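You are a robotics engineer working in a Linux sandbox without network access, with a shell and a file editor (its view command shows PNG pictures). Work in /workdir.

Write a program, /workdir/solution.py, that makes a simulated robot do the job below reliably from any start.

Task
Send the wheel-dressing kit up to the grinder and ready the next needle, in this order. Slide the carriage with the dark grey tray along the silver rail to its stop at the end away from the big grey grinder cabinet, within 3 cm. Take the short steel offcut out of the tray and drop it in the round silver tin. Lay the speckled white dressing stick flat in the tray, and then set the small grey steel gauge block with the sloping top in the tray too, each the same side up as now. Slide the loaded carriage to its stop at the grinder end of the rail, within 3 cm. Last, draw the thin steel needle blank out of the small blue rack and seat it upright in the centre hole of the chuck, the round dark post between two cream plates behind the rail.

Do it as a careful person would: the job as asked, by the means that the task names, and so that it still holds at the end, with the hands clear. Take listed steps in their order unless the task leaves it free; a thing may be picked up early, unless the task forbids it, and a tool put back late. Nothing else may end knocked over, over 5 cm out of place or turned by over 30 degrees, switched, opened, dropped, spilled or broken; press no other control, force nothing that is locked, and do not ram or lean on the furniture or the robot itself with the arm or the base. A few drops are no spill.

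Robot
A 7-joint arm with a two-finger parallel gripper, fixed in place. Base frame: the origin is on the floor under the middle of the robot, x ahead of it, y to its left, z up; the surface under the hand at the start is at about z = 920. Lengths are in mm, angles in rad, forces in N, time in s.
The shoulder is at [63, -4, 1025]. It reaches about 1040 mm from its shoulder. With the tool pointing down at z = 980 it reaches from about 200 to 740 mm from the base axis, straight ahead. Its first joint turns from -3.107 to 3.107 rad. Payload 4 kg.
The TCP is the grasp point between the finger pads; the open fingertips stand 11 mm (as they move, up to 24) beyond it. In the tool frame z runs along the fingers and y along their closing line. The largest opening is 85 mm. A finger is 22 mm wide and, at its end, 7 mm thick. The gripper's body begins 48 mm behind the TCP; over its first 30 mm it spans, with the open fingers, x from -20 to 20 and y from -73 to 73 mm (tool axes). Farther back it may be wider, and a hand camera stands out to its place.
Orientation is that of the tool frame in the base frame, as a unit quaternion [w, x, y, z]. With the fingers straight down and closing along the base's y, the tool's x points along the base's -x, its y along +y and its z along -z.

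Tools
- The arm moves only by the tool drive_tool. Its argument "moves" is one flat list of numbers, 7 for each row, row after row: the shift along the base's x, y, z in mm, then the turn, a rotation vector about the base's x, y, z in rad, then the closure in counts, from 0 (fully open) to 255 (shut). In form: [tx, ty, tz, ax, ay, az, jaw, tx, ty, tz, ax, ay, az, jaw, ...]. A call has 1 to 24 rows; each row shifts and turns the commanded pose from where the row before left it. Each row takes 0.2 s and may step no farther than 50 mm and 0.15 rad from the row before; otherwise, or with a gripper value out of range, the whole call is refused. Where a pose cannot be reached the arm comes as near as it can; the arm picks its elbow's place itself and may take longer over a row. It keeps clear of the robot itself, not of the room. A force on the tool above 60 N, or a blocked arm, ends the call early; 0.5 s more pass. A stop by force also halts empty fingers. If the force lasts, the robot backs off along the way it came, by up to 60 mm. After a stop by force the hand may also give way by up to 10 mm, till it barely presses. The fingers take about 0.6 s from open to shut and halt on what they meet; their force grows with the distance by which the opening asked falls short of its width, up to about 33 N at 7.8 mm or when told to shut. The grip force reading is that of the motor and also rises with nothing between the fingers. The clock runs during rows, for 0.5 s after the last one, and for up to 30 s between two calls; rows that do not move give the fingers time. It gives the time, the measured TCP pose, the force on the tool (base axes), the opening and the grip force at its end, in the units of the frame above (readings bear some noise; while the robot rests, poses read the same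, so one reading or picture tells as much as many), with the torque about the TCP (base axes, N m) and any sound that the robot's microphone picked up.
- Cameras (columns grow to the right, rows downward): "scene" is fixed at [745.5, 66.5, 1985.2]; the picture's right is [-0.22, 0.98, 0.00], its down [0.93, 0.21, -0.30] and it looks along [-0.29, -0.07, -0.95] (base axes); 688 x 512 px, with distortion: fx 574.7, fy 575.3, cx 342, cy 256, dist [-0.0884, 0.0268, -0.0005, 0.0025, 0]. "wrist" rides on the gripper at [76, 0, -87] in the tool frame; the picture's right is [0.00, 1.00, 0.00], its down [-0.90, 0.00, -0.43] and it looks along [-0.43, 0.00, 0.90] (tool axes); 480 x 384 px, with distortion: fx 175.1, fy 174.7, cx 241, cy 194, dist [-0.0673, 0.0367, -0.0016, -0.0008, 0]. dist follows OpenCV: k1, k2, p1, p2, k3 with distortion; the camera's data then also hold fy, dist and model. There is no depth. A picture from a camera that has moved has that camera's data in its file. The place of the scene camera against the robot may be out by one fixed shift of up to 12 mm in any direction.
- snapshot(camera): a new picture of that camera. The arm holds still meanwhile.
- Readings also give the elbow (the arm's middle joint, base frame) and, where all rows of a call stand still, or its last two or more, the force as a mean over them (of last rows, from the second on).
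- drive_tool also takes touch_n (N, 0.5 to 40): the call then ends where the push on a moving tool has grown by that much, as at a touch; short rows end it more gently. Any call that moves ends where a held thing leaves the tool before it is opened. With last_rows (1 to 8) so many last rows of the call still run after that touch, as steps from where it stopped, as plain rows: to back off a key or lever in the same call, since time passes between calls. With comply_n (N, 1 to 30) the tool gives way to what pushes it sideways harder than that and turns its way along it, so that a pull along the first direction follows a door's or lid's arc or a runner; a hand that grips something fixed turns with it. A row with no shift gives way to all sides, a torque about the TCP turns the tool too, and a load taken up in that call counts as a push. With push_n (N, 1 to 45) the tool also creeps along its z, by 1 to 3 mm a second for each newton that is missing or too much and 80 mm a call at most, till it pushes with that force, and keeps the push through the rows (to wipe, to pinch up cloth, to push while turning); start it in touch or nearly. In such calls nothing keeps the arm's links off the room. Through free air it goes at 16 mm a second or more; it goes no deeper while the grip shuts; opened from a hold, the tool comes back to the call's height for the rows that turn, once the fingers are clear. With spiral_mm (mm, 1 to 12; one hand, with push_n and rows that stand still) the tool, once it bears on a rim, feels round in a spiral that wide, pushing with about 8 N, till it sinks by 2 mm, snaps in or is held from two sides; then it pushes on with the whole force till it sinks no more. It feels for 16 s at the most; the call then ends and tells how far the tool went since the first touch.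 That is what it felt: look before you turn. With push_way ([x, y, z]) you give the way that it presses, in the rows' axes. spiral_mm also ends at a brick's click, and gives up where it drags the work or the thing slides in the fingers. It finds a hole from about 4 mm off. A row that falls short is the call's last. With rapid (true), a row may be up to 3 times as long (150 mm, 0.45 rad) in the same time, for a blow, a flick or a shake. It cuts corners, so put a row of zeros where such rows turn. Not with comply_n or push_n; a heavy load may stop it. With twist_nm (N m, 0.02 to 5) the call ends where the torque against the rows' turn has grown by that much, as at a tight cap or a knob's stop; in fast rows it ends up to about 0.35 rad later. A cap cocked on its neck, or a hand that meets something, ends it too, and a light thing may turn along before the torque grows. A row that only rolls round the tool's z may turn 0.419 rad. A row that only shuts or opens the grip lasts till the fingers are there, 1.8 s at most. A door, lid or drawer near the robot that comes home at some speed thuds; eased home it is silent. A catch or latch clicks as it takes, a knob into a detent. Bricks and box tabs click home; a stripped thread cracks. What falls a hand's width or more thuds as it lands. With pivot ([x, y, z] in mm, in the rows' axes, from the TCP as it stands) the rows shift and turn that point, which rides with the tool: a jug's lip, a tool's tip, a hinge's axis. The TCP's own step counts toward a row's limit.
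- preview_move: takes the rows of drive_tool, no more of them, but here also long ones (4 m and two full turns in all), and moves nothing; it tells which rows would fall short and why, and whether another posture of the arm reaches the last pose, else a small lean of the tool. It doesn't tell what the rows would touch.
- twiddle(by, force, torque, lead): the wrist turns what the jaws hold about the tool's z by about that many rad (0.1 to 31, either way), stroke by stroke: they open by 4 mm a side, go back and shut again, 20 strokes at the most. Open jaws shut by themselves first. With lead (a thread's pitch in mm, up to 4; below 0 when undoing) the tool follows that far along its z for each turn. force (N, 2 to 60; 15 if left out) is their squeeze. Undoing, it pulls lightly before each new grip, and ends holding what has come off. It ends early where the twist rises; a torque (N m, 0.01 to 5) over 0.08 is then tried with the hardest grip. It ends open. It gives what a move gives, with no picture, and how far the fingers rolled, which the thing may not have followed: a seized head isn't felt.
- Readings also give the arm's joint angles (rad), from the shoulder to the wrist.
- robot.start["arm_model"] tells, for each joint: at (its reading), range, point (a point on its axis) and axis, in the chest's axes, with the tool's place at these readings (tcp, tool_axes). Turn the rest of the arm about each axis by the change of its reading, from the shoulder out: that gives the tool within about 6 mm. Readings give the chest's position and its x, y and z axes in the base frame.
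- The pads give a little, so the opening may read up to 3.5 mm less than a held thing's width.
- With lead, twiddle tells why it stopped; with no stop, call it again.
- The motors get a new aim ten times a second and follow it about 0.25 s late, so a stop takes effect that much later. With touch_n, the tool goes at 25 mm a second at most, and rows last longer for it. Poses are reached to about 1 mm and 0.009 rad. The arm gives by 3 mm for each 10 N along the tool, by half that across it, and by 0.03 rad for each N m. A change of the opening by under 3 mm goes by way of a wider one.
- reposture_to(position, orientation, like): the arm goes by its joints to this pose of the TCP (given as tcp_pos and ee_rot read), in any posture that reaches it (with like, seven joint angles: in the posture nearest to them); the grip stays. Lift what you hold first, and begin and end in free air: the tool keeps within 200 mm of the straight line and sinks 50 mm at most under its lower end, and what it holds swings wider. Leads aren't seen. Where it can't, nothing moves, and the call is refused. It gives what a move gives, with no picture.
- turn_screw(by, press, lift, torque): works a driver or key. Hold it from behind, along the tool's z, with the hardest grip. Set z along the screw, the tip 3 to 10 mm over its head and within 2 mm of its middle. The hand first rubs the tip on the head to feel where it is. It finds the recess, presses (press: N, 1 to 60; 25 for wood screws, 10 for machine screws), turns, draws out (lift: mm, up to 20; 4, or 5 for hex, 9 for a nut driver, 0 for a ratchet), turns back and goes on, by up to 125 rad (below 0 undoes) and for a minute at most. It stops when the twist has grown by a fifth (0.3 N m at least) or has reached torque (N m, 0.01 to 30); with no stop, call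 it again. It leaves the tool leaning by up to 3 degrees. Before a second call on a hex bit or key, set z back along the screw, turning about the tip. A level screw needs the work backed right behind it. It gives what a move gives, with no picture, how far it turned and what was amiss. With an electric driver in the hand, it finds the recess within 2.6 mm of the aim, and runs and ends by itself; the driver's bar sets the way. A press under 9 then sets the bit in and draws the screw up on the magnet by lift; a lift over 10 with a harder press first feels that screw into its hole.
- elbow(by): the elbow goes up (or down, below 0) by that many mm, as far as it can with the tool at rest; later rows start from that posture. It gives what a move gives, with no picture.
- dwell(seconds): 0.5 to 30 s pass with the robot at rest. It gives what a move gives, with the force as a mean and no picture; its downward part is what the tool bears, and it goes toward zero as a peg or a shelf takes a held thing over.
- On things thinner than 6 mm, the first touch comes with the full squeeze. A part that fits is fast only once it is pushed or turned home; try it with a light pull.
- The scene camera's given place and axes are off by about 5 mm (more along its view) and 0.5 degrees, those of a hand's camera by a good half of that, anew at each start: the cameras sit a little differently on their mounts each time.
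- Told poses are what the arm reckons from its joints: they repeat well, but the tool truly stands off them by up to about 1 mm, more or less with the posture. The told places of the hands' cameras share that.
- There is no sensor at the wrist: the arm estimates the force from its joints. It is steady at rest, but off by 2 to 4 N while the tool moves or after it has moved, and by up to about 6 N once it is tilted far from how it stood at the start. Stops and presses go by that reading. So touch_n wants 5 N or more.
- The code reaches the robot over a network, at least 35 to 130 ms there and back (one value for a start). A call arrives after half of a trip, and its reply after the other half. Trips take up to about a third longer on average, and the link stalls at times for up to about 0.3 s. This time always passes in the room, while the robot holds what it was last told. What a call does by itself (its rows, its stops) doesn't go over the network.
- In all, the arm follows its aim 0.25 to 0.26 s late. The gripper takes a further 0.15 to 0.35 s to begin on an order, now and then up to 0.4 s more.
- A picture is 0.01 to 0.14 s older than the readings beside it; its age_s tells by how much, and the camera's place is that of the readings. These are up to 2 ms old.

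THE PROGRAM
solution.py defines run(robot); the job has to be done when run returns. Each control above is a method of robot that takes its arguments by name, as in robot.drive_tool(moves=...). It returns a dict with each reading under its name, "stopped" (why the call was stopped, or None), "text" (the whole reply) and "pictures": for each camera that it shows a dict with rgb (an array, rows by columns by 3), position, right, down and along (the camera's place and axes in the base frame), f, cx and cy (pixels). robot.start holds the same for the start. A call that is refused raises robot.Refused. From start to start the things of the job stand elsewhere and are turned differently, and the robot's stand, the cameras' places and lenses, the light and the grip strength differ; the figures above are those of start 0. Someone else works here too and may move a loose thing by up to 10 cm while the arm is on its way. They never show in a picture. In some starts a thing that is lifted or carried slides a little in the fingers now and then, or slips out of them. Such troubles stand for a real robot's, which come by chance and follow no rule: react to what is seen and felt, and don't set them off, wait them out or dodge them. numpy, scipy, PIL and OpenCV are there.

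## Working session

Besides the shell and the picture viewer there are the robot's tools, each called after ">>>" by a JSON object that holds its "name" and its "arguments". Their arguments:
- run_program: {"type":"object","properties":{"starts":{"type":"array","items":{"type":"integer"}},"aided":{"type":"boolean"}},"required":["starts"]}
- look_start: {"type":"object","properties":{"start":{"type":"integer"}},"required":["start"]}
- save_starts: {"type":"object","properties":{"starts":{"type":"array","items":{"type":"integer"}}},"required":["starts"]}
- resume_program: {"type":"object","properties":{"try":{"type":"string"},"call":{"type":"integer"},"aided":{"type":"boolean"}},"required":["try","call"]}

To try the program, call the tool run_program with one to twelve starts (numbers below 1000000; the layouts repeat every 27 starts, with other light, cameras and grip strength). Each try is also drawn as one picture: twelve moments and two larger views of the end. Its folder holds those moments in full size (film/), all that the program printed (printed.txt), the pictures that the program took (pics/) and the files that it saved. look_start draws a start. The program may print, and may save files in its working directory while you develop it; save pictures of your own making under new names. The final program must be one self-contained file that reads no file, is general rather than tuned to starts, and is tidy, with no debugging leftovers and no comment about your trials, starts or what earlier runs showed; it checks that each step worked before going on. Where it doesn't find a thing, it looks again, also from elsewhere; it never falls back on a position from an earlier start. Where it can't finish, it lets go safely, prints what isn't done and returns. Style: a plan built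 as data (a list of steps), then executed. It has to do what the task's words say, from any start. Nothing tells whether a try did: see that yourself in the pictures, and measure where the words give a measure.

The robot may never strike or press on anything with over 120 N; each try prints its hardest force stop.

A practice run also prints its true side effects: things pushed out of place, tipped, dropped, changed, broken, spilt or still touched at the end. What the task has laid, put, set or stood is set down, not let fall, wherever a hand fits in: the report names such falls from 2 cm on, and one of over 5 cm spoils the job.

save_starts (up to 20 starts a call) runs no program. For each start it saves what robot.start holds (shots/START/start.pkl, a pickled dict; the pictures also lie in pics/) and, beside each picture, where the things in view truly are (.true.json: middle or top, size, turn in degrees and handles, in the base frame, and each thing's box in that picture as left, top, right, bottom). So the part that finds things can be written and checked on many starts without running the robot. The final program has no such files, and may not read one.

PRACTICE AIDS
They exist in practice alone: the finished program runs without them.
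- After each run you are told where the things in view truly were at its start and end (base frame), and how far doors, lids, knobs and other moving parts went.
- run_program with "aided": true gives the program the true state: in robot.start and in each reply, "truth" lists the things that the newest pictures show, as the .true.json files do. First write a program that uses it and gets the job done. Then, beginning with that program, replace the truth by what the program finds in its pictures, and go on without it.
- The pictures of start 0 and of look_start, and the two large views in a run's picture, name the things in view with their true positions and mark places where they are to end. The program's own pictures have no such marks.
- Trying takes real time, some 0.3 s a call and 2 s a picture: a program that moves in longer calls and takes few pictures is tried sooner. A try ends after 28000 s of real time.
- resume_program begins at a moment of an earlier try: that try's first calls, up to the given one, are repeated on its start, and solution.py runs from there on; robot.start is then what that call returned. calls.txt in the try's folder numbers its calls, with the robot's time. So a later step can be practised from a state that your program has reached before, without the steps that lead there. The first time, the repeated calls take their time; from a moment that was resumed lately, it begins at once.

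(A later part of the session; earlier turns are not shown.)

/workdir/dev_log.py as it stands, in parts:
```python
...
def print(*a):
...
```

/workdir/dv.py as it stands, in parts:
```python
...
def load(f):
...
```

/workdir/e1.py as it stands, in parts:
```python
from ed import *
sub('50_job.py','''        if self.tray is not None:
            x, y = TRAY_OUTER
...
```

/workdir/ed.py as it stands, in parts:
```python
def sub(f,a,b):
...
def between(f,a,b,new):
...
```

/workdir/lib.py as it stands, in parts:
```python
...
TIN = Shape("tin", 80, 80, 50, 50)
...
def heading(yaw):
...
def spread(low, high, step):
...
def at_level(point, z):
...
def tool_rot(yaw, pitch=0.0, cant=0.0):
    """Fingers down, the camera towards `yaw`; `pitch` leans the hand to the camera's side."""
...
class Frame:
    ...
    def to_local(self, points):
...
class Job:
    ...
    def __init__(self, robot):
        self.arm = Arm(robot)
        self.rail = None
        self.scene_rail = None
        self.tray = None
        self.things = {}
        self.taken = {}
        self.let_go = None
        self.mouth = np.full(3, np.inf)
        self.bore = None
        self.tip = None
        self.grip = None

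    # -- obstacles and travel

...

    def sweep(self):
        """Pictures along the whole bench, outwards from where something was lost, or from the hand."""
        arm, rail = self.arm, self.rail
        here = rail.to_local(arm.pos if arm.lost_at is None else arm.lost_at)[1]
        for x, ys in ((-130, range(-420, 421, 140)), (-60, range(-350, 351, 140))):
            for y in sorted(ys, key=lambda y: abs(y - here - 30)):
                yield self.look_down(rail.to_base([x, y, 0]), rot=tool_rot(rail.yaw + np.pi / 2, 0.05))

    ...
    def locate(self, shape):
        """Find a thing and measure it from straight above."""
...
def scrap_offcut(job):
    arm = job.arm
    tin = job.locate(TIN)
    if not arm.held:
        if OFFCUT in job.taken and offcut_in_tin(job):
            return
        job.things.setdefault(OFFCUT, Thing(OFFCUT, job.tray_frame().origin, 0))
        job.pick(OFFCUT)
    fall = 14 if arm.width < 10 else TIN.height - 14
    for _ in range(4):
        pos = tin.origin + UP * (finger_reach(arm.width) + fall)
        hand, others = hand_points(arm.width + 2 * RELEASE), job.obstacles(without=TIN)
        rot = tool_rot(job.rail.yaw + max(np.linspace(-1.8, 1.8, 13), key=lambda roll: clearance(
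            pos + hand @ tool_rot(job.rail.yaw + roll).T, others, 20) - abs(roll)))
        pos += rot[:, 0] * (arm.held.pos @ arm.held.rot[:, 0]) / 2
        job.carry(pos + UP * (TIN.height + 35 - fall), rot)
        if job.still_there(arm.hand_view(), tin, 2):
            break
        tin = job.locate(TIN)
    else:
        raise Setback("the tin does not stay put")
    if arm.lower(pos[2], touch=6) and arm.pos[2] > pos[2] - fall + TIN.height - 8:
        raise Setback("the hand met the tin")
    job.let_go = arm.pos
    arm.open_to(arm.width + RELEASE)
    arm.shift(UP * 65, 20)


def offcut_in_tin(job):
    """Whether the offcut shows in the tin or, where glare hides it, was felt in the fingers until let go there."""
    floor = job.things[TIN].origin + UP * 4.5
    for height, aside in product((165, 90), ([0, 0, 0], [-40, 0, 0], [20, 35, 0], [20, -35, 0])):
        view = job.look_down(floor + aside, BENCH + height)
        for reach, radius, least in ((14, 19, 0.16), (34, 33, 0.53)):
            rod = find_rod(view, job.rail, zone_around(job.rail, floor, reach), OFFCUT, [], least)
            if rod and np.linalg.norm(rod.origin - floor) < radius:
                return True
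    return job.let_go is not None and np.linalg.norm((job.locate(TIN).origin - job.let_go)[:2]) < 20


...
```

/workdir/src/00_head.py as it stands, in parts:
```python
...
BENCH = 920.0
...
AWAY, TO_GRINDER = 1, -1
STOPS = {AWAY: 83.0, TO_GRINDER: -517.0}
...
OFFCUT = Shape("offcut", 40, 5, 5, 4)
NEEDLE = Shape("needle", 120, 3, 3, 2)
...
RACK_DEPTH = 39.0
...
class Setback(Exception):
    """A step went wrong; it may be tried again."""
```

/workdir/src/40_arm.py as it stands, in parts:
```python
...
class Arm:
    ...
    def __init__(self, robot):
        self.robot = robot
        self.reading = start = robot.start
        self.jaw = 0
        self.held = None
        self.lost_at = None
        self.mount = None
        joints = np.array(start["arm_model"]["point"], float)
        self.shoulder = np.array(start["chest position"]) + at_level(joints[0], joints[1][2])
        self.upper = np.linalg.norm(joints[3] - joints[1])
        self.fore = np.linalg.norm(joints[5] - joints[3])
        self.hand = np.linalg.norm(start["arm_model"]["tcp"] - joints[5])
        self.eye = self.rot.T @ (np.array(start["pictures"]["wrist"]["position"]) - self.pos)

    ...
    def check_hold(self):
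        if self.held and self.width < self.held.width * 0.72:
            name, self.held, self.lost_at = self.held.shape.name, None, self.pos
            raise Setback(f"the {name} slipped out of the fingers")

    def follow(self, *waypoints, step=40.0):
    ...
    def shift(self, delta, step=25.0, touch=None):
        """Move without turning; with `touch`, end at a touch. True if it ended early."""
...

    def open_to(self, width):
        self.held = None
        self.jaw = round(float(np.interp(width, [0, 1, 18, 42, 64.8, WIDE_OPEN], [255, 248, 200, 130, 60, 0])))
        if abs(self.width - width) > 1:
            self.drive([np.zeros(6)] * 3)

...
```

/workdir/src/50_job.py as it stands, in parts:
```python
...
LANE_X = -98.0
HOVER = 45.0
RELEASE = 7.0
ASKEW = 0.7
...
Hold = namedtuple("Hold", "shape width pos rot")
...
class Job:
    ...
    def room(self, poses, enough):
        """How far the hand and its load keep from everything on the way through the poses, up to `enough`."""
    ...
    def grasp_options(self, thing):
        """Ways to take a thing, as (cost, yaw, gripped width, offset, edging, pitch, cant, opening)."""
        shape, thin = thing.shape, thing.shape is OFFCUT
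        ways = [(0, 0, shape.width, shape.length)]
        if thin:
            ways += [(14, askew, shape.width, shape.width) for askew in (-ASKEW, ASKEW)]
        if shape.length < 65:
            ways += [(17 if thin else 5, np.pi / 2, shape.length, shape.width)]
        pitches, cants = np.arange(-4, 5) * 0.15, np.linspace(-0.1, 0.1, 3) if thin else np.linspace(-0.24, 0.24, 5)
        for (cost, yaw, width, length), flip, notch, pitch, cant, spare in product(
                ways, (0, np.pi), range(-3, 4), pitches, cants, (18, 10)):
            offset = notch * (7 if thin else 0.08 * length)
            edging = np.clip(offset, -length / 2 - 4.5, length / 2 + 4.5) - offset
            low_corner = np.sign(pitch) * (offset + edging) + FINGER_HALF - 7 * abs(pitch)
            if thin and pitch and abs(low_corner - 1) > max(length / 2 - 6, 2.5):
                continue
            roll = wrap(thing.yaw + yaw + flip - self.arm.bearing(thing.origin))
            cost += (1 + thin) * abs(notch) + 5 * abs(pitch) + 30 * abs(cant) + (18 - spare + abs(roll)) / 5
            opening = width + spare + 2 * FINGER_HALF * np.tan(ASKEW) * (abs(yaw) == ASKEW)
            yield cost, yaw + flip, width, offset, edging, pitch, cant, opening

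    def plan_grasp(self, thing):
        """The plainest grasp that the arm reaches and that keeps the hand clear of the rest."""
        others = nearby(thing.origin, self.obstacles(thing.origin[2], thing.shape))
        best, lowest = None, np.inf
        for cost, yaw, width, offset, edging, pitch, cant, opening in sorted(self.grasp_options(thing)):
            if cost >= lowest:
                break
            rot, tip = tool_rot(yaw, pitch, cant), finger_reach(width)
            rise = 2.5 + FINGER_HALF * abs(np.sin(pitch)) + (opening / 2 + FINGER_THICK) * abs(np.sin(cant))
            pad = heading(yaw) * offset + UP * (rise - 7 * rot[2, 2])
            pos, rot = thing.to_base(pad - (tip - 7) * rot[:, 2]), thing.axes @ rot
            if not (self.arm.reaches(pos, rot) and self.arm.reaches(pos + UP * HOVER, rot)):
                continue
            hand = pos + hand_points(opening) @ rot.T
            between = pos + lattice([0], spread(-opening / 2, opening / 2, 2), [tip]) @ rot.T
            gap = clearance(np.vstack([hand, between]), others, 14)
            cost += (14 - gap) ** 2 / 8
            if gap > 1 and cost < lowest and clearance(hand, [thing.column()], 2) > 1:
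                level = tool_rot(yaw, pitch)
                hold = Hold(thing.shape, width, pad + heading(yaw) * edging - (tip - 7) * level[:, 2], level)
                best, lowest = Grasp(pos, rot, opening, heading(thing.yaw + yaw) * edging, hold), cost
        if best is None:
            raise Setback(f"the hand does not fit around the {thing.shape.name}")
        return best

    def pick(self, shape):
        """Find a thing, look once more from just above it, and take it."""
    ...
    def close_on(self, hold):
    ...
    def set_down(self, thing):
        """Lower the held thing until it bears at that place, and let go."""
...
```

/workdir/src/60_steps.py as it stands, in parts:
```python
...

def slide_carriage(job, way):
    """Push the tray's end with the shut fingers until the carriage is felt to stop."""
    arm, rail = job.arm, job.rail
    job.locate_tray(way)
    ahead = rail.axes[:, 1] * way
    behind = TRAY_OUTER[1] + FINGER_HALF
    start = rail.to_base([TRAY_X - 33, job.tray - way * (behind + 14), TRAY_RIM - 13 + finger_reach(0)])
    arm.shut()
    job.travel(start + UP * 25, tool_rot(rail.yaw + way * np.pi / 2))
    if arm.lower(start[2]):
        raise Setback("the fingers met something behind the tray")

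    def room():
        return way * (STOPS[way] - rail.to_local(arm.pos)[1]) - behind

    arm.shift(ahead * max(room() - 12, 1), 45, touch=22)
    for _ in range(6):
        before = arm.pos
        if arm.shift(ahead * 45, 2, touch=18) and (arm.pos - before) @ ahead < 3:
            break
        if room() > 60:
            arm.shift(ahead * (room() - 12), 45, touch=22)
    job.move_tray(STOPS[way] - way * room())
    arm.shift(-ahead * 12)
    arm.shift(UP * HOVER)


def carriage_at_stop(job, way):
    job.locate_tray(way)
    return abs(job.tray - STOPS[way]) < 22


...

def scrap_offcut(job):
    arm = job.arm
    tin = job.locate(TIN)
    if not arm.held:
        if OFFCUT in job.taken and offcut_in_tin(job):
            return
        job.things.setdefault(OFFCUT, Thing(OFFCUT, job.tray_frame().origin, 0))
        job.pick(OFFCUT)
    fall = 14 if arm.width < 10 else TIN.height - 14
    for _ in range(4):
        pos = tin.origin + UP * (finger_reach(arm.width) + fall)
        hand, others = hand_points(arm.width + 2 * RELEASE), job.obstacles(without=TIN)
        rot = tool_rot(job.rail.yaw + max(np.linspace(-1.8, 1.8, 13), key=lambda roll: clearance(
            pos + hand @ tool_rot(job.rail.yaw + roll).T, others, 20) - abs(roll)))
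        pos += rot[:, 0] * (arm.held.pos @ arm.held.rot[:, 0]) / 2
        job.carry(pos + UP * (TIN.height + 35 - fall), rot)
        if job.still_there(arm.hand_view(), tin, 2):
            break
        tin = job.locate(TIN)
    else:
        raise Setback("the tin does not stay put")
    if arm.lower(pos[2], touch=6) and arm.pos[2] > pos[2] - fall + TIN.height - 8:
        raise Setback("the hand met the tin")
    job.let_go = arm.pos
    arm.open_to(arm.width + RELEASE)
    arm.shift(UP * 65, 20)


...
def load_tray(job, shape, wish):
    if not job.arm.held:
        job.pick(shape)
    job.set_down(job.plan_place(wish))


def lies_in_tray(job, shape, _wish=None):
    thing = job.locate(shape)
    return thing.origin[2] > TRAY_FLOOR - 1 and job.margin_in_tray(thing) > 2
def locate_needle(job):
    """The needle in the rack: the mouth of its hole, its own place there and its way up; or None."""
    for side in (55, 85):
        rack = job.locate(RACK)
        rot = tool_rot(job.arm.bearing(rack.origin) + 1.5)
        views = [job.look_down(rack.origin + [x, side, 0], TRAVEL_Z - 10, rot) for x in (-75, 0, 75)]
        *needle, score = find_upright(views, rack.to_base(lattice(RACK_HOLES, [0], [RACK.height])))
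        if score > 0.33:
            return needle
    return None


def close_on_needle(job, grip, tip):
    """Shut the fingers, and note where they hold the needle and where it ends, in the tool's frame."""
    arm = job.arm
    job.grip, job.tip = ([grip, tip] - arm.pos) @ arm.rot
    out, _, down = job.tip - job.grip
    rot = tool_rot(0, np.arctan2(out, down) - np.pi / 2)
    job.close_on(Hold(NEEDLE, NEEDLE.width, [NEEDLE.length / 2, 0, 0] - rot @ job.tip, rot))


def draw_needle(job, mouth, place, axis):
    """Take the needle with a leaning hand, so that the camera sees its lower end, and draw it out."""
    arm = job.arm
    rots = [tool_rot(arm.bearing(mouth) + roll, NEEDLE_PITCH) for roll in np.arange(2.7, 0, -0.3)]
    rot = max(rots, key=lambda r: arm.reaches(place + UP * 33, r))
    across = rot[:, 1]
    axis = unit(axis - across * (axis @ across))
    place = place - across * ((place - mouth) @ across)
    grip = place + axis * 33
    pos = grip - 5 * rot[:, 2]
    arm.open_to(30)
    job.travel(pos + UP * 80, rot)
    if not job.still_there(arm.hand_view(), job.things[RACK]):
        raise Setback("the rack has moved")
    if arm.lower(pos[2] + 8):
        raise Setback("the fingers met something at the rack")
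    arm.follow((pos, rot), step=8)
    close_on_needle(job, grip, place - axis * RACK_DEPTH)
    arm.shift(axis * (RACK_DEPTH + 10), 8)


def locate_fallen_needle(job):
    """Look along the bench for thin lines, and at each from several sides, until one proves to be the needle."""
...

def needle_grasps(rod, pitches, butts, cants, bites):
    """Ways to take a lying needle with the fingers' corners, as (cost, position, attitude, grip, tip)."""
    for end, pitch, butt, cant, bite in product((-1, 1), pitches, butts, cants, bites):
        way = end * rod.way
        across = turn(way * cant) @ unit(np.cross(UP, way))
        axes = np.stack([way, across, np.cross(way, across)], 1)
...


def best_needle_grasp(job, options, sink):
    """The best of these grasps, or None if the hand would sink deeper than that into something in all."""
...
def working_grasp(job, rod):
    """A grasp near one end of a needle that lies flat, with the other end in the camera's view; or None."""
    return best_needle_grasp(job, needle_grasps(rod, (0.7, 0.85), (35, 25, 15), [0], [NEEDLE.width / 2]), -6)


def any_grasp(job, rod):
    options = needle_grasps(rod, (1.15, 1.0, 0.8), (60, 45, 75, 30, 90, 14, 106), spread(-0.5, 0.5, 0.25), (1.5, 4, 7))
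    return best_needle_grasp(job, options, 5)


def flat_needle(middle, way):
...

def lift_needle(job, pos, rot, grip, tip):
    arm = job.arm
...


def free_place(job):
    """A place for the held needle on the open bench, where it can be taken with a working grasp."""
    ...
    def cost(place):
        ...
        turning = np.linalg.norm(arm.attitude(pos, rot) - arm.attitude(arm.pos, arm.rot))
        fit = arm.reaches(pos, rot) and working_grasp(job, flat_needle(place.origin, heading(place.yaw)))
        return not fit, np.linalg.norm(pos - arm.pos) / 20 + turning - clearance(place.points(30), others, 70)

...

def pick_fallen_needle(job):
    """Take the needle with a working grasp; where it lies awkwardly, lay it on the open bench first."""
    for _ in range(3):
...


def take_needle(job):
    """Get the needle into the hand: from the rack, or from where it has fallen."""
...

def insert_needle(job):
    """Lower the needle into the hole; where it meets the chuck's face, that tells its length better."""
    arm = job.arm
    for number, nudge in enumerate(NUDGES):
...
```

View /workdir/v/m.png

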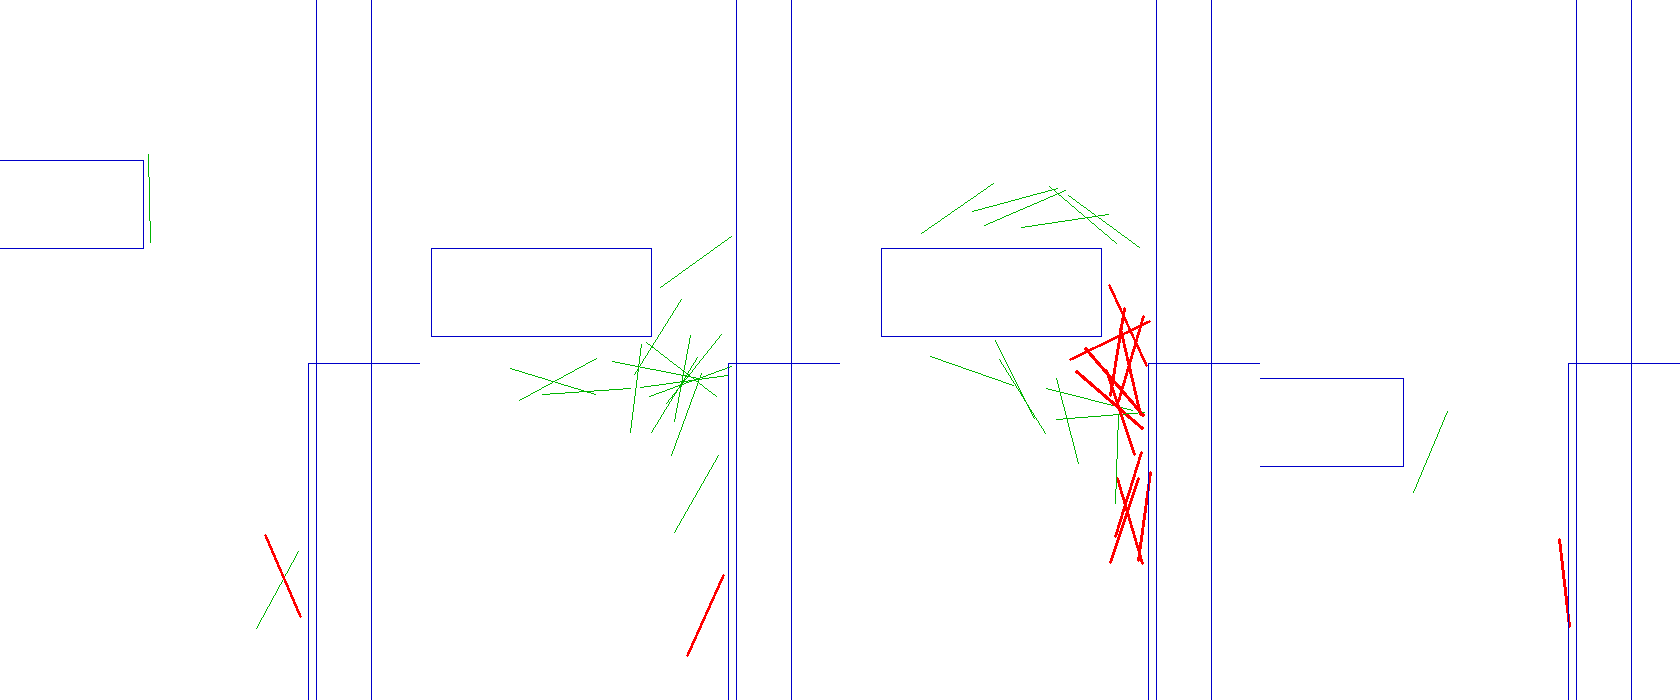

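```bash
cd /workdir && sed -i 's/np.linspace(-0.1, 0.1, 3) if thin/[0] if thin/' src/50_job.py && python3 - <<'E'
from ed import *
sub('00_head.py','''    """A step went wrong; it may be tried again."""
''','''    """A step went wrong; it may be tried again."""


class Cramped(Setback):
    """The hand does not fit around a thing."""
''')
sub('50_job.py','raise Setback(f"the hand does not fit around the {thing.shape.name}")','raise Cramped(f"the hand does not fit around the {thing.shape.name}")')
sub('60_steps.py','''def slide_carriage(job, way):
    """Push the tray's end with the shut fingers until the carriage is felt to stop."""''','''def slide_carriage(job, way, short=0):
    """Push the tray's end with the shut fingers until the carriage is felt to stop, or is `short` of its stop."""''')
sub('60_steps.py','''    arm.shift(ahead * max(room() - 12, 1), 45, touch=22)
    for _ in range(6):''','''    arm.shift(ahead * max(room() - short - 12, 1), 45, touch=22)
    for _ in range(0 if short else 6):''')
sub('60_steps.py','''def scrap_offcut(job):''','''def move_carriage_aside(job):
    slide_carriage(job, TO_GRINDER, short=230)


def take(job, shape, *remedies):
    """Pick a thing up. Where the hand does not fit, see just where the needle stands, then try the remedies."""
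    for remedy in (locate_needle, *remedies):
        try:
            return job.pick(shape)
        except Cramped:
            remedy(job)
    return job.pick(shape)


def scrap_offcut(job):''')
sub('60_steps.py','''        job.pick(OFFCUT)
''','''        take(job, OFFCUT, move_carriage_aside)
''')
sub('60_steps.py','''    if not job.arm.held:
        job.pick(shape)
''','''    if not job.arm.held:
        if abs(job.tray - STOPS[AWAY]) > AT_STOP:
            slide_carriage(job, AWAY)
            if not carriage_at_stop(job, AWAY):
                raise Setback("the carriage is not back at its stop")
        take(job, shape)
''')
sub('60_steps.py','abs(job.tray - STOPS[way]) < 22','abs(job.tray - STOPS[way]) < AT_STOP')
sub('50_job.py','HOVER = 45.0\n','AT_STOP = 22.0\nHOVER = 45.0\n')
sub('60_steps.py','''        if score > 0.33:
            return needle''','''        if score > 0.33:
            job.mouth = needle[0]
            return needle''')

# the needle's lower end
sub('60_steps.py','''def needle_grasps(rod, pitches, butts, cants, bites):''','''def needle_grasps(rod, ends, pitches, butts, cants, bites):''')
sub('60_steps.py','product((-1, 1), pitches, butts, cants, bites)','product(ends, pitches, butts, cants, bites)')
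sub('60_steps.py','''    """A grasp near one end of a needle that lies flat, with the other end in the camera's view; or None."""
    return best_needle_grasp(job, needle_grasps(rod, (0.7, 0.85), (35, 25, 15), [0], [NEEDLE.width / 2]), -6)''','''    """A grasp near the top of a needle that lies flat, with its lower end in the camera's view; or None."""
    return best_needle_grasp(job, needle_grasps(rod, [1], (0.7, 0.85), (35, 25, 15), [0], [NEEDLE.width / 2]), -6)''')
sub('60_steps.py','''    options = needle_grasps(rod, (1.15, 1.0, 0.8), (60, 45, 75, 30, 90, 14, 106), spread(-0.5, 0.5, 0.25), (1.5, 4, 7))
    return best_needle_grasp(job, options, 5)''','''    butts, cants = (60, 45, 75, 30, 90, 14, 106), spread(-0.5, 0.5, 0.25)
    return best_needle_grasp(job, needle_grasps(rod, (-1, 1), (1.15, 1.0, 0.8), butts, cants, (1.5, 4, 7)), 5)''')
sub('60_steps.py','''def close_on_needle(job, grip, tip):
    """Shut the fingers, and note where they hold the needle and where it ends, in the tool's frame."""
    arm = job.arm
    job.grip, job.tip = ([grip, tip] - arm.pos) @ arm.rot
    out, _, down = job.tip - job.grip
    rot = tool_rot(0, np.arctan2(out, down) - np.pi / 2)
    job.close_on(Hold(NEEDLE, NEEDLE.width, [NEEDLE.length / 2, 0, 0] - rot @ job.tip, rot))
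''','''def close_on_needle(job, grip, tip, downward):
    """Shut the fingers; note in the tool's frame the grip, the end in view and the way to the needle's lower end."""
    arm = job.arm
    job.grip, job.tip = ([grip, tip] - arm.pos) @ arm.rot
    out, _, down = job.tip - job.grip
    rot = tool_rot(0, np.arctan2(out, down) - np.pi / 2)
    job.close_on(Hold(NEEDLE, NEEDLE.width, [NEEDLE.length / 2, 0, 0] - rot @ job.tip, rot))
    job.downward = downward @ arm.rot
''')
sub('60_steps.py','close_on_needle(job, grip, place - axis * RACK_DEPTH)','close_on_needle(job, grip, place - axis * RACK_DEPTH, -axis)')
sub('60_steps.py','def lift_needle(job, pos, rot, grip, tip):','def lift_needle(job, rod, pos, rot, grip, tip):')
sub('60_steps.py','''    close_on_needle(job, grip, tip)
''','''    close_on_needle(job, grip, tip, rod.way)
''')
sub('60_steps.py','working_grasp(job, flat_needle(place.origin, heading(place.yaw)))','working_grasp(job, flat_needle(place.origin, rot @ job.downward))')
between('60_steps.py','def pick_fallen_needle(job):','def take_needle(job):','''def lower_end_first(job, rod):
    """The fallen needle, pointing to its lower end: it falls as it hung, and topples the way that it was carried."""
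    pos, rot = job.arm.parted
    likely = rot @ job.downward - np.clip(at_level(pos - job.taken[NEEDLE][0], 0) / 400, -0.3, 0.3)
    return rod._replace(way=rod.way if rod.way @ at_level(likely, 0) > 0 else -rod.way)


def pick_fallen_needle(job):
    """Take the needle with a working grasp; where it lies awkwardly, lay it on the open bench first."""
    for _ in range(3):
        rod = lower_end_first(job, locate_fallen_needle(job))
        if rod.middle[2] < BENCH + 7:
            rod = flat_needle(rod.middle, rod.way)
            grasp = working_grasp(job, rod)
            if grasp:
                return lift_needle(job, rod, *grasp)
        grasp = any_grasp(job, rod)
        if grasp is None:
            raise Cramped("the hand does not fit around the needle")
        lift_needle(job, rod, *grasp)
        job.set_down(free_place(job))
        del job.things[NEEDLE]
    raise Setback("the needle does not come to lie flat and free")


''')
sub('40_arm.py','self.lost_at = None','self.parted = None')
sub('40_arm.py','''            name, self.held, self.lost_at = self.held.shape.name, None, self.pos
            raise Setback(f"the {name} slipped out of the fingers")
''','''            name = self.held.shape.name
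            self.part()
            raise Setback(f"the {name} slipped out of the fingers")

    def part(self):
        """Note that the hand is empty, and the pose in which its load left it."""
        if self.held:
            self.held, self.parted = None, (self.pos, self.rot)
''')
sub('40_arm.py','''    def open_to(self, width):
        self.held = None
''','''    def open_to(self, width):
        self.part()
''')
sub('60_steps.py','''        insert_needle(job)
        arm.held = None
''','''        insert_needle(job)
        arm.part()
''')
E
grep -n "lost_at\|sweep()" src/*; python3 t18.py | tail -25; python3 slips.py 2>/dev/null | tail -20
```

```text
src/50_job.py:232:        here = rail.to_local(arm.pos if arm.lost_at is None else arm.lost_at)[1]
src/50_job.py:242:        for view in chain(overview, self.sweep()):
src/60_steps.py:215:    for view in job.sweep():
017_start30 travel [174. 121.] 0.69 from rack [132.  21.] 0.31 90 922.0
017_start31 travel [51. 46.] -0.74 from rack [ 25. -48.] -0.46 90 922.0
017_start32 travel [133.  83.] 0.72 from rack [118.  48.] 0.83 64 947.0
017_start34 travel [175.  54.] 0.82 from rack [227.  40.] 0.88 90 964.0
017_start37 travel [84.  3.] 1.0 from rack [113.  17.] 1.0 110 958.0
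018_start31 travel [50. 43.] 0.88 from rack [70. 12.] 1.0 90 967.0
018_start32 travel [131.  76.] 0.73 from rack [158.  21.] 0.94 90 964.0
018_start33 travel [37. -2.] 0.98 from rack [61.  8.] 1.0 90 967.0
018_start34 travel [173.  46.] 0.09 from rack [133.  -8.] 0.4 90 922.0
018_start36 travel [174.  34.] 0.87 from rack [134.  -2.] 0.95 80 932.0
018_start38 travel [32. 16.] 0.75 from rack [ 67. -17.] 1.0 90 967.0
019_start32 travel [91. 54.] 0.76 from rack [107.  23.] 0.93 67 945.0
019_start39 travel [104.  18.] -0.25 from rack [139. -30.] -0.59 82 930.0
019_start40 travel [129.  38.] -0.08 from rack [132. -15.] -0.46 90 922.0
019_start41 travel [137. 146.] 0.31 from rack [131.  52.] -0.12 90 922.0
019_start42 travel [92. 65.] 0.57 from rack [123.  17.] 0.88 81 931.0
024_start32 travel [91. 55.] 0.87 from rack [105.  20.] 0.99 92 966.0
024_start39 travel [127.  24.] 0.82 from rack [210. -10.] 0.93 90 964.0
024_start40 travel [105.  31.] -0.01 from rack [140. -33.] -0.5 90 922.0
024_start41 travel [155. 163.] 0.55 from rack [125.  58.] 0.2 90 922.0
024_start42 travel [92. 67.] 0.8 from rack [128.  28.] 0.97 80 932.0
024_start61 travel [81. 19.] 0.89 from rack [147.  -1.] 0.97 68 944.0
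```

```bash
cd /workdir && python3 - <<'E'
from ed import *
sub('50_job.py','''    def sweep(self):
        """Pictures along the whole bench, outwards from where something was lost, or from the hand."""''','''    def sweep(self, shape):
        """Pictures along the whole bench, outwards from where the thing was lost, or from the hand."""''')
sub('50_job.py','arm.pos if arm.lost_at is None else arm.lost_at','arm.parted[0] if shape in self.taken else arm.pos')
sub('50_job.py','self.sweep())','self.sweep(shape))')
sub('60_steps.py','job.sweep()','job.sweep(NEEDLE)')
sub('50_job.py','        self.let_go = None\n','')
sub('50_job.py','        self.grip = None\n','        self.grip = None\n        self.downward = None\n')
sub('60_steps.py','    job.let_go = arm.pos\n','')
sub('60_steps.py','''    return job.let_go is not None and np.linalg.norm((job.locate(TIN).origin - job.let_go)[:2]) < 20
''','''    x, y, z = job.locate(TIN).to_local(job.arm.parted[0])
    return np.hypot(x, y) < 20 and z < TIN.height + 18
''')
sub('60_steps.py','''    likely = rot @ job.downward - np.clip(at_level(pos - job.taken[NEEDLE][0], 0) / 400, -0.3, 0.3)
''','''    carried = pos - job.taken[NEEDLE][0]
    likely = rot @ job.downward - carried / max(2 * np.linalg.norm(carried), 100)
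''')
E
python3 build.py dev_log.py dev_drop.py; awk 'length>120' lib.py
```

```text
(no output)
```

>>> {"name": "run_program", "arguments": {"starts": [63,64,65,66,67,68], "aided": true}}

```text
start 63: the program ran to its end; ended at 252 s after 163 calls; force stops 0; side effects: none; picture: runs/028_start63/film.png
truly, at the start (base frame, mm): shuttle carriage middle [533.0, -100.0, 978.0], slid to 250.0 (shut 0.0, open 600.0); steel offcut middle [530.0, -120.0, 986.0], turned 0.0 degrees; scrap tin middle [265.0, -173.0, 945.0], turned 16.0 degrees; white dressing stick middle [312.0, 68.0, 932.0], turned -6.0 degrees; shuttle tray top [531.0, -100.0, 984.0], turned -90.0 degrees; angle gauge block middle [388.0, 436.0, 932.0], turned 81.0 degrees; needle blank middle [316.0, 139.0, 986.0], turned -90.0 degrees; index chuck bore top [635.0, 167.0, 1000.0], turned -90.0 degrees; start button middle [113.0, -378.0, 1220.0], slid to -0.0 (shut 0.0, open 4.0); speed switch middle [115.0, -373.0, 1100.0], turned to 0.0 degrees (shut 0.0, open 90.0); needle pallet middle [660.0, -21.0, 1176.0], turned -91.0 degrees; needle pallet middle [661.0, -22.0, 1196.0], turned -90.0 degrees; needle pallet middle [661.0, -23.0, 1155.0], turned -90.0 degrees; needle pallet middle [660.0, -22.0, 1135.0], turned -90.0 degrees; needle pallet middle [661.0, -21.0, 1114.0], turned -91.0 degrees; needle pallet middle [660.0, -23.0, 1094.0], turned -90.0 degrees
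truly, at the end (base frame, mm): shuttle carriage middle [533.0, -100.0, 978.0], slid to 250.0 (shut 0.0, open 600.0); steel offcut middle [530.0, -120.0, 986.0], turned 0.0 degrees; scrap tin middle [265.0, -173.0, 945.0], turned 16.0 degrees; white dressing stick middle [312.0, 68.0, 932.0], turned -6.0 degrees; shuttle tray top [531.0, -100.0, 984.0], turned -90.0 degrees; angle gauge block middle [388.0, 436.0, 932.0], turned 81.0 degrees; needle blank middle [420.0, 206.0, 922.0], turned -147.0 degrees; index chuck bore top [635.0, 167.0, 1000.0], turned -90.0 degrees; blue needle rack middle [351.0, 142.0, 942.0], turned -1.0 degrees; index chuck middle [635.0, 167.0, 1006.0], turned to 0.0 degrees (shut 0.0, open 240.0); needle pallet middle [660.0, -21.0, 1176.0], turned -91.0 degrees; needle pallet middle [660.0, -22.0, 1135.0], turned -90.0 degrees; needle pallet middle [661.0, -23.0, 1155.0], turned -90.0 degrees; needle pallet middle [661.0, -22.0, 1196.0], turned -90.0 degrees; needle pallet middle [661.0, -21.0, 1114.0], turned -91.0 degrees; needle pallet middle [660.0, -23.0, 1094.0], turned -90.0 degrees
truly, parts that move: shuttle carriage slides from 0 (shut) to 600 (open) mm: 250 at the start, 250 to 250 on the way, 250 at the end; start button slides from 0 (shut) to 4 (open) mm: -0 at the start, -0 to -0 on the way, -0 at the end; speed switch turns from 0 (shut) to 90 (open) degrees: 0 at the start, 0 to 0 on the way, 0 at the end; index chuck turns from 0 (shut) to 240 (open) degrees: 0 at the start, 0 to 0 on the way, 0 at the end; white index wheel turns from 0 (shut) to 240 (open) degrees: 0 at the start, 0 to 0 on the way, 0 at the end
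DROP at [ 409.5  164.6 1080.7]
seat the needle in the chuck: the needle slipped out of the fingers
seat the needle in the chuck: the needle slipped out of the fingers
seat the needle in the chuck: the needle slipped out of the fingers
seat the needle in the chuck: the fingers did not close on the needle
Not done: seat the needle in the chuck; take the hand away

start 64: the program ran to its end; ended at 200 s after 127 calls; force stops 0; side effects: none; picture: runs/028_start64/film.png
truly, at the start (base frame, mm): shuttle carriage middle [533.0, -100.0, 978.0], slid to 250.0 (shut 0.0, open 600.0); steel offcut middle [530.0, -120.0, 986.0], turned 0.0 degrees; scrap tin middle [265.0, 30.0, 945.0], turned -64.0 degrees; white dressing stick middle [362.0, 284.0, 932.0], turned 90.0 degrees; shuttle tray top [531.0, -100.0, 984.0], turned -90.0 degrees; angle gauge block middle [431.0, 249.0, 932.0], turned -142.0 degrees; needle blank middle [316.0, 157.0, 986.0], turned -90.0 degrees; index chuck bore top [635.0, 167.0, 1000.0], turned -90.0 degrees; needle pallet middle [660.0, -21.0, 1176.0], turned -91.0 degrees; needle pallet middle [661.0, -22.0, 1196.0], turned -90.0 degrees; needle pallet middle [661.0, -23.0, 1155.0], turned -90.0 degrees; needle pallet middle [660.0, -22.0, 1135.0], turned -90.0 degrees; needle pallet middle [661.0, -21.0, 1114.0], turned -91.0 degrees; blue needle rack middle [350.0, 159.0, 942.0], turned 0.0 degrees; needle pallet middle [660.0, -23.0, 1094.0], turned -90.0 degrees; needle pallet middle [661.0, -22.0, 1073.0], turned -90.0 degrees
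truly, at the end (base frame, mm): shuttle carriage middle [533.0, -100.0, 978.0], slid to 250.0 (shut 0.0, open 600.0); steel offcut middle [530.0, -120.0, 986.0], turned 0.0 degrees; scrap tin middle [265.0, 30.0, 945.0], turned -64.0 degrees; white dressing stick middle [362.0, 284.0, 932.0], turned 90.0 degrees; shuttle tray top [531.0, -100.0, 984.0], turned -90.0 degrees; angle gauge block middle [431.0, 249.0, 932.0], turned -142.0 degrees; needle blank middle [634.0, 168.0, 1059.0], turned -92.0 degrees; index chuck bore top [635.0, 167.0, 1000.0], turned -90.0 degrees; blue needle rack middle [350.0, 158.0, 942.0], turned 1.0 degrees; index chuck middle [635.0, 167.0, 1006.0], turned to 0.0 degrees (shut 0.0, open 240.0); needle pallet middle [660.0, -21.0, 1176.0], turned -91.0 degrees; needle pallet middle [660.0, -22.0, 1135.0], turned -90.0 degrees; needle pallet middle [661.0, -23.0, 1155.0], turned -90.0 degrees; needle pallet middle [661.0, -22.0, 1196.0], turned -90.0 degrees; needle pallet middle [661.0, -21.0, 1114.0], turned -91.0 degrees; needle pallet middle [660.0, -23.0, 1094.0], turned -90.0 degrees
truly, parts that move: shuttle carriage slides from 0 (shut) to 600 (open) mm: 250 at the start, 250 to 250 on the way, 250 at the end; index chuck turns from 0 (shut) to 240 (open) degrees: 0 at the start, 0 to 0 on the way, 0 at the end; white index wheel turns from 0 (shut) to 240 (open) degrees: 0 at the start, 0 to 0 on the way, 0 at the end
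DROP at [ 428.4  172.4 1079.9]
seat the needle in the chuck: the needle slipped out of the fingers

start 65: the program ran to its end; ended at 303 s after 194 calls; force stops 0; side effects: none; picture: runs/028_start65/film.png
truly, at the start (base frame, mm): shuttle carriage middle [583.0, -150.0, 978.0], slid to 250.0 (shut 0.0, open 600.0); steel offcut middle [580.0, -170.0, 986.0], turned 0.0 degrees; scrap tin middle [413.0, -258.0, 945.0], turned 126.0 degrees; white dressing stick middle [374.0, 169.0, 932.0], turned -133.0 degrees; shuttle tray top [581.0, -150.0, 984.0], turned -90.0 degrees; angle gauge block middle [303.0, 317.0, 932.0], turned -73.0 degrees; index chuck bore top [685.0, 117.0, 1000.0], turned -90.0 degrees; blue needle rack middle [368.0, 50.0, 942.0], turned 0.0 degrees; needle pallet middle [711.0, -72.0, 1196.0], turned -90.0 degrees; needle pallet middle [710.0, -71.0, 1176.0], turned -90.0 degrees; needle pallet middle [711.0, -73.0, 1155.0], turned -89.0 degrees; needle pallet middle [710.0, -72.0, 1135.0], turned -90.0 degrees; needle pallet middle [711.0, -71.0, 1114.0], turned -91.0 degrees; needle pallet middle [710.0, -73.0, 1094.0], turned -90.0 degrees; needle pallet middle [711.0, -72.0, 1073.0], turned -90.0 degrees; needle pallet middle [710.0, -71.0, 1053.0], turned -90.0 degrees
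truly, at the end (base frame, mm): shuttle carriage middle [583.0, -150.0, 978.0], slid to 250.0 (shut 0.0, open 600.0); steel offcut middle [580.0, -170.0, 986.0], turned 0.0 degrees; scrap tin middle [413.0, -258.0, 945.0], turned 126.0 degrees; white dressing stick middle [374.0, 169.0, 932.0], turned -133.0 degrees; shuttle tray top [581.0, -150.0, 984.0], turned -90.0 degrees; angle gauge block middle [303.0, 317.0, 932.0], turned -73.0 degrees; needle blank middle [683.0, 118.0, 1059.0], turned 12.0 degrees; index chuck bore top [685.0, 117.0, 1000.0], turned -90.0 degrees; blue needle rack middle [368.0, 50.0, 942.0], turned 0.0 degrees; index chuck middle [685.0, 117.0, 1006.0], turned to 0.0 degrees (shut 0.0, open 240.0); needle pallet middle [710.0, -71.0, 1176.0], turned -90.0 degrees; needle pallet middle [710.0, -72.0, 1135.0], turned -90.0 degrees; needle pallet middle [711.0, -73.0, 1155.0], turned -89.0 degrees; needle pallet middle [711.0, -72.0, 1196.0], turned -90.0 degrees; needle pallet middle [711.0, -71.0, 1114.0], turned -91.0 degrees; white index wheel middle [654.0, 318.0, 975.0], turned to 0.0 degrees (shut 0.0, open 240.0)
truly, parts that move: shuttle carriage slides from 0 (shut) to 600 (open) mm: 250 at the start, 250 to 250 on the way, 250 at the end; index chuck turns from 0 (shut) to 240 (open) degrees: 0 at the start, 0 to 0 on the way, 0 at the end; white index wheel turns from 0 (shut) to 240 (open) degrees: 0 at the start, 0 to 0 on the way, 0 at the end
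DROP at [ 461.7   96.4 1080.1]
seat the needle in the chuck: the needle slipped out of the fingers
seat the needle in the chuck: the needle slipped out of the fingers

start 66: the program ran to its end; ended at 265 s after 170 calls; force stops 0; side effects: none; picture: runs/028_start66/film.png
truly, at the start (base frame, mm): shuttle carriage middle [583.0, -150.0, 978.0], slid to 250.0 (shut 0.0, open 600.0); steel offcut middle [580.0, -170.0, 986.0], turned 0.0 degrees; scrap tin middle [350.0, -66.0, 945.0], turned 155.0 degrees; white dressing stick middle [397.0, 456.0, 932.0], turned -11.0 degrees; shuttle tray top [581.0, -150.0, 984.0], turned -90.0 degrees; angle gauge block middle [355.0, 196.0, 932.0], turned 86.0 degrees; needle blank middle [366.0, 93.0, 986.0], turned -90.0 degrees; index chuck bore top [685.0, 117.0, 1000.0], turned -90.0 degrees; blue needle rack middle [400.0, 95.0, 942.0], turned 0.0 degrees; banded card pack middle [402.0, 595.0, 957.0], turned -90.0 degrees; card holder middle [400.0, 595.0, 950.0], turned -90.0 degrees; white index wheel middle [654.0, 318.0, 975.0], turned to 0.0 degrees (shut 0.0, open 240.0)
truly, at the end (base frame, mm): shuttle carriage middle [583.0, -150.0, 978.0], slid to 250.0 (shut 0.0, open 600.0); steel offcut middle [580.0, -170.0, 986.0], turned 0.0 degrees; scrap tin middle [350.0, -66.0, 945.0], turned 155.0 degrees; white dressing stick middle [397.0, 456.0, 932.0], turned -11.0 degrees; shuttle tray top [581.0, -150.0, 984.0], turned -90.0 degrees; angle gauge block middle [355.0, 196.0, 932.0], turned 86.0 degrees; needle blank middle [686.0, 117.0, 1059.0], turned -119.0 degrees; index chuck bore top [685.0, 117.0, 1000.0], turned -90.0 degrees; blue needle rack middle [401.0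, 95.0, 942.0], turned 0.0 degrees; index chuck middle [685.0, 117.0, 1006.0], turned to 0.0 degrees (shut 0.0, open 240.0); needle pallet middle [710.0, -71.0, 1176.0], turned -91.0 degrees; needle pallet middle [710.0, -72.0, 1135.0], turned -90.0 degrees; needle pallet middle [711.0, -73.0, 1155.0], turned -90.0 degrees; needle pallet middle [711.0, -72.0, 1196.0], turned -90.0 degrees; needle pallet middle [711.0, -71.0, 1114.0], turned -91.0 degrees; needle pallet middle [710.0, -73.0, 1094.0], turned -90.0 degrees
truly, parts that move: shuttle carriage slides from 0 (shut) to 600 (open) mm: 250 at the start, 250 to 250 on the way, 250 at the end; white index wheel turns from 0 (shut) to 240 (open) degrees: 0 at the start, 0 to 0 on the way, 0 at the end; index chuck turns from 0 (shut) to 240 (open) degrees: 0 at the start, 0 to 0 on the way, 0 at the end
DROP at [ 479.   118.1 1080.8]
seat the needle in the chuck: the needle slipped out of the fingers

start 67: the program ran to its end; ended at 162 s after 95 calls; force stops 0; side effects: none; picture: runs/028_start67/film.png
truly, at the start (base frame, mm): shuttle carriage middle [533.0, -150.0, 978.0], slid to 250.0 (shut 0.0, open 600.0); steel offcut middle [530.0, -170.0, 986.0], turned 0.0 degrees; scrap tin middle [364.0, -62.0, 945.0], turned -13.0 degrees; white dressing stick middle [302.0, 447.0, 932.0], turned 162.0 degrees; shuttle tray top [531.0, -150.0, 984.0], turned -90.0 degrees; angle gauge block middle [260.0, 328.0, 932.0], turned 168.0 degrees; needle blank middle [316.0, 75.0, 986.0], turned -90.0 degrees; index chuck bore top [635.0, 117.0, 1000.0], turned -90.0 degrees; start button middle [113.0, -428.0, 1220.0], slid to -0.0 (shut 0.0, open 4.0); speed switch middle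 [115.0, -423.0, 1100.0], turned to 0.0 degrees (shut 0.0, open 90.0); coolant switch middle [16.0, -386.0, 1100.0], turned to 0.0 degrees (shut 0.0, open 90.0); mode switch middle [115.0, -423.0, 1000.0], turned to 0.0 degrees (shut 0.0, open 90.0); needle pallet middle [661.0, -72.0, 1196.0], turned -90.0 degrees; needle pallet middle [660.0, -71.0, 1176.0], turned -91.0 degrees; needle pallet middle [661.0, -73.0, 1155.0], turned -90.0 degrees; needle pallet middle [660.0, -72.0, 1135.0], turned -90.0 degrees
truly, at the end (base frame, mm): shuttle carriage middle [533.0, -150.0, 978.0], slid to 250.0 (shut 0.0, open 600.0); steel offcut middle [530.0, -170.0, 986.0], turned 0.0 degrees; scrap tin middle [364.0, -62.0, 945.0], turned -13.0 degrees; white dressing stick middle [302.0, 447.0, 932.0], turned 162.0 degrees; shuttle tray top [531.0, -150.0, 984.0], turned -90.0 degrees; angle gauge block middle [260.0, 328.0, 932.0], turned 168.0 degrees; needle blank middle [637.0, 117.0, 1059.0], turned -148.0 degrees; index chuck bore top [635.0, 117.0, 1000.0], turned -90.0 degrees; blue needle rack middle [350.0, 77.0, 942.0], turned 0.0 degrees; index chuck middle [635.0, 117.0, 1006.0], turned to 0.0 degrees (shut 0.0, open 240.0); needle pallet middle [660.0, -71.0, 1176.0], turned -91.0 degrees; needle pallet middle [660.0, -72.0, 1135.0], turned -90.0 degrees; needle pallet middle [661.0, -73.0, 1155.0], turned -90.0 degrees; needle pallet middle [661.0, -72.0, 1196.0], turned -90.0 degrees; needle pallet middle [661.0, -71.0, 1114.0], turned -91.0 degrees; needle pallet middle [660.0, -73.0, 1094.0], turned -90.0 degrees
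truly, parts that move: shuttle carriage slides from 0 (shut) to 600 (open) mm: 250 at the start, 250 to 250 on the way, 250 at the end; start button slides from 0 (shut) to 4 (open) mm: -0 at the start, -0 to -0 on the way, -0 at the end; speed switch turns from 0 (shut) to 90 (open) degrees: 0 at the start, 0 to 0 on the way, 0 at the end; coolant switch turns from 0 (shut) to 90 (open) degrees: 0 at the start, 0 to 0 on the way, 0 at the end; mode switch turns from 0 (shut) to 90 (open) degrees: 0 at the start, 0 to 0 on the way, 0 at the end; index chuck turns from 0 (shut) to 240 (open) degrees: 0 at the start, 0 to 0 on the way, 0 at the end; white index wheel turns from 0 (shut) to 240 (open) degrees: 0 at the start, 0 to 0 on the way, 0 at the end
DROP at [ 474.7  123.2 1078.2]
seat the needle in the chuck: the needle slipped out of the fingers

start 68: the program ran to its end; ended at 246 s after 150 calls; force stops 0; side effects: none; picture: runs/028_start68/film.png
truly, at the start (base frame, mm): shuttle carriage middle [583.0, -100.0, 978.0], slid to 250.0 (shut 0.0, open 600.0); steel offcut middle [580.0, -120.0, 986.0], turned 0.0 degrees; scrap tin middle [414.0, -152.0, 945.0], turned 44.0 degrees; white dressing stick middle [454.0, 126.0, 932.0], turned -93.0 degrees; shuttle tray top [581.0, -100.0, 984.0], turned -90.0 degrees; angle gauge block middle [462.0, 439.0, 932.0], turned 47.0 degrees; needle blank middle [366.0, -3.0, 986.0], turned -90.0 degrees; index chuck bore top [685.0, 167.0, 1000.0], turned -90.0 degrees; blue needle rack middle [400.0, -1.0, 942.0], turned 0.0 degrees; needle pallet middle [710.0, -21.0, 1176.0], turned -90.0 degrees; needle pallet middle [711.0, -22.0, 1196.0], turned -90.0 degrees; needle pallet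 middle [711.0, -23.0, 1155.0], turned -89.0 degrees; needle pallet middle [710.0, -22.0, 1135.0], turned -90.0 degrees; needle pallet middle [711.0, -21.0, 1114.0], turned -91.0 degrees; needle pallet middle [710.0, -23.0, 1094.0], turned -90.0 degrees; needle pallet middle [711.0, -22.0, 1073.0], turned -90.0 degrees
truly, at the end (base frame, mm): shuttle carriage middle [583.0, -100.0, 978.0], slid to 250.0 (shut 0.0, open 600.0); steel offcut middle [580.0, -120.0, 986.0], turned 0.0 degrees; scrap tin middle [414.0, -152.0, 945.0], turned 44.0 degrees; white dressing stick middle [454.0, 126.0, 932.0], turned -93.0 degrees; shuttle tray top [581.0, -100.0, 984.0], turned -90.0 degrees; angle gauge block middle [462.0, 439.0, 932.0], turned 47.0 degrees; needle blank middle [683.0, 168.0, 1059.0], turned -151.0 degrees; index chuck bore top [685.0, 167.0, 1000.0], turned -90.0 degrees; blue needle rack middle [401.0, -1.0, 942.0], turned 0.0 degrees; index chuck middle [685.0, 167.0, 1006.0], turned to 0.0 degrees (shut 0.0, open 240.0); needle pallet middle [710.0, -21.0, 1176.0], turned -90.0 degrees; needle pallet middle [710.0, -22.0, 1135.0], turned -90.0 degrees; needle pallet middle [711.0, -23.0, 1155.0], turned -89.0 degrees; needle pallet middle [711.0, -22.0, 1196.0], turned -90.0 degrees; needle pallet middle [711.0, -21.0, 1114.0], turned -91.0 degrees; needle pallet middle [710.0, -23.0, 1094.0], turned -90.0 degrees
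truly, parts that move: shuttle carriage slides from 0 (shut) to 600 (open) mm: 250 at the start, 250 to 250 on the way, 250 at the end; index chuck turns from 0 (shut) to 240 (open) degrees: 0 at the start, 0 to 0 on the way, 0 at the end; white index wheel turns from 0 (shut) to 240 (open) degrees: 0 at the start, 0 to 0 on the way, 0 at the end; speed switch turns from 0 (shut) to 90 (open) degrees: 0 at the start, 0 to 0 on the way, 0 at the end; mode switch turns from 0 (shut) to 90 (open) degrees: 0 at the start, 0 to 0 on the way, 0 at the end
DROP at [ 568.1  190.5 1080.1]
seat the needle in the chuck: the needle slipped out of the fingers
```

```bash
cd /workdir && python3 - <<'E'
import glob,pickle
for s in range(63,69):
    f=sorted(glob.glob('runs/028_start%d/v*.pkl'%s))[-1]; print(s,pickle.load(open(f,'rb'))['T']['needle blank']['tilt'], open('runs/028_start%d/log.txt'%s).read().count('close_on_needle'))
E
cat ctx.sh; grep -n "fit_needle\|##\|close_on" runs/028_start63/log.txt | cut -c1-290; ./ctx.sh 028_start63 "did not close" 7 0 | cut -c1-170;  ./ctx.sh 028_start63 "slipped" 3 0 | cut -c1-170
```

```text
63 90 3
64 3 3
65 3 4
66 1 3
67 177 2
68 177 3
#!/bin/bash
# ctx.sh run pattern before after max
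grep -m ${5:-9} -B$3 -A$4 "$2" runs/$1/log.txt | sed -E "s/ +/ /g; s/q3 -?[0-9.]+ e \[[^]]*\]//; s/: the force on the tool.*//; s/'touch_n': //; s/array//g; s/np.float(64|32)//g; s/'name': 'needle blank', //; s/'size': \[[^]]*\], //; s/ t [0-9.]+ p//" | cut -c1-190
25:## Done: look over the bench
47:    close_on_needle None tip [35.01 -1.79 68.64] 
53:## seat the needle in the chuck: the needle slipped out of the fingers
93:    fit_needle Rod(middle=array([424.28, 172.89, 922.5 ]), way=array([ 0.67, -0.74,  0.04]), score=np.float32(0.97022355)) {'name': 'needle blank', 'centre': [425.0, 172.0, 922.0], 'size': [3.0, 3.0, 120.0], 'yaw': -137.0, 'tilt': 90, 'foot_top_z': [920.0, 923.0]}
103:    close_on_needle None tip [57.88 -0.32 53.35] 
106:## seat the needle in the chuck: the needle slipped out of the fingers
149:    fit_needle Rod(middle=array([417.67, 202.48, 922.62]), way=array([ 0.51, -0.86,  0.03]), score=np.float32(0.93819755)) {'name': 'needle blank', 'centre': [418.0, 202.0, 922.0], 'size': [3.0, 3.0, 120.0], 'yaw': 31.0, 'tilt': 90, 'foot_top_z': [920.0, 923.0]}
157:    close_on_needle None tip [43.89 -0.21 47.25] 
160:## seat the needle in the chuck: the needle slipped out of the fingers
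203:    fit_needle Rod(middle=array([413.4 , 205.34, 919.61]), way=array([ 0.54, -0.84, -0.09]), score=np.float32(0.93871975)) {'name': 'needle blank', 'centre': [415.0, 203.0, 922.0], 'size': [3.0, 3.0, 120.0], 'yaw': -147.0, 'tilt': 90, 'foot_top_z': [919.0, 924.0]}
211:## seat the needle in the chuck: the fingers did not close on the needle
215:## Not done: seat the needle in the chuck; take the hand away
154 drive 3 [0. 0. 0.] 200 [490.7, 186.1, 1079.8] F [0.6, -0.1, 1.2] w 17.9  
155 drive 21 [-64.8 15.9 -74.5] 200 [425.8, 202.5, 1006.5] F [1.7, 1.2, 1.1] w 17.9  
156 drive 5 [-12.2 2.5 -15.4] 200 [413.4, 205.2, 991.3] F [-0.4, 0.0, 0.1] w 17.9  
157 drive 8 [ 0. 0. -37.2] 200 {8.0} [413.2, 205.1, 954.1] F [-0.3, 1.1, 1.3] w 17.9  
158 drive 14 [ 0. 0. -14.] 200 {6} [413.0, 205.7, 946.4] F [1.1, -0.3, 1.7] w 17.9  stopped in row 12
159 drive 6 [ 0. 0. -6.] 200 {6} [413.0, 205.9, 946.4] F [1.1, -0.2, 1.5] w 17.9  stopped in row 5
160 drive 4 [0. 0. 0.] 255 [413.5, 206.3, 948.9] F [1.0, 0.7, 1.1] w 0.0  stopped in row 3: the held thing left the tool; the commande
## seat the needle in the chuck: the fingers did not close on the needle
32 drive 4 [0. 0. 0.] 255 [409.5, 164.4, 1080.6] F [0.8, 0.5, 0.4] w 0.0  
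33 drive 3 [0. 0. 0.] 180 [409.5, 164.4, 1080.6] F [0.8, 0.7, 0.4] w 25.0  
34 drive 6 [-31.7 -14.9 75. ] 180 [377.1, 148.9, 1156.6] F [2.1, 0.5, 0.8] w 25.0  
## seat the needle in the chuck: the needle slipped out of the fingers
--
 close_on_needle None tip [57.88 -0.32 53.35] 
75 drive 6 [ 0. 0. 45.] 255 [434.2, 162.0, 991.2] F [0.2, 2.0, -0.2] w 2.9  
76 drive 9 [-59. 116.4 -21.2] 255 [418.2, 193.6, 976.4] F [-0.3, 1.7, 1.2] w 0.0  stopped in row 5: the held thing left the tool; the commande heard: thud
## seat the needle in the chuck: the needle slipped out of the fingers
--
 close_on_needle None tip [43.89 -0.21 47.25] 
118 drive 6 [ 0. 0. 45.] 255 [417.3, 202.0, 991.4] F [0.2, 0.1, -1.1] w 2.9  
119 drive 8 [-42.6 90.4 -21.3] 255 [417.3, 201.9, 991.4] F [0.2, 0.4, -0.4] w 0.0  stopped in row 1: the held thing left the tool; the commande
## seat the needle in the chuck: the needle slipped out of the fingers
```

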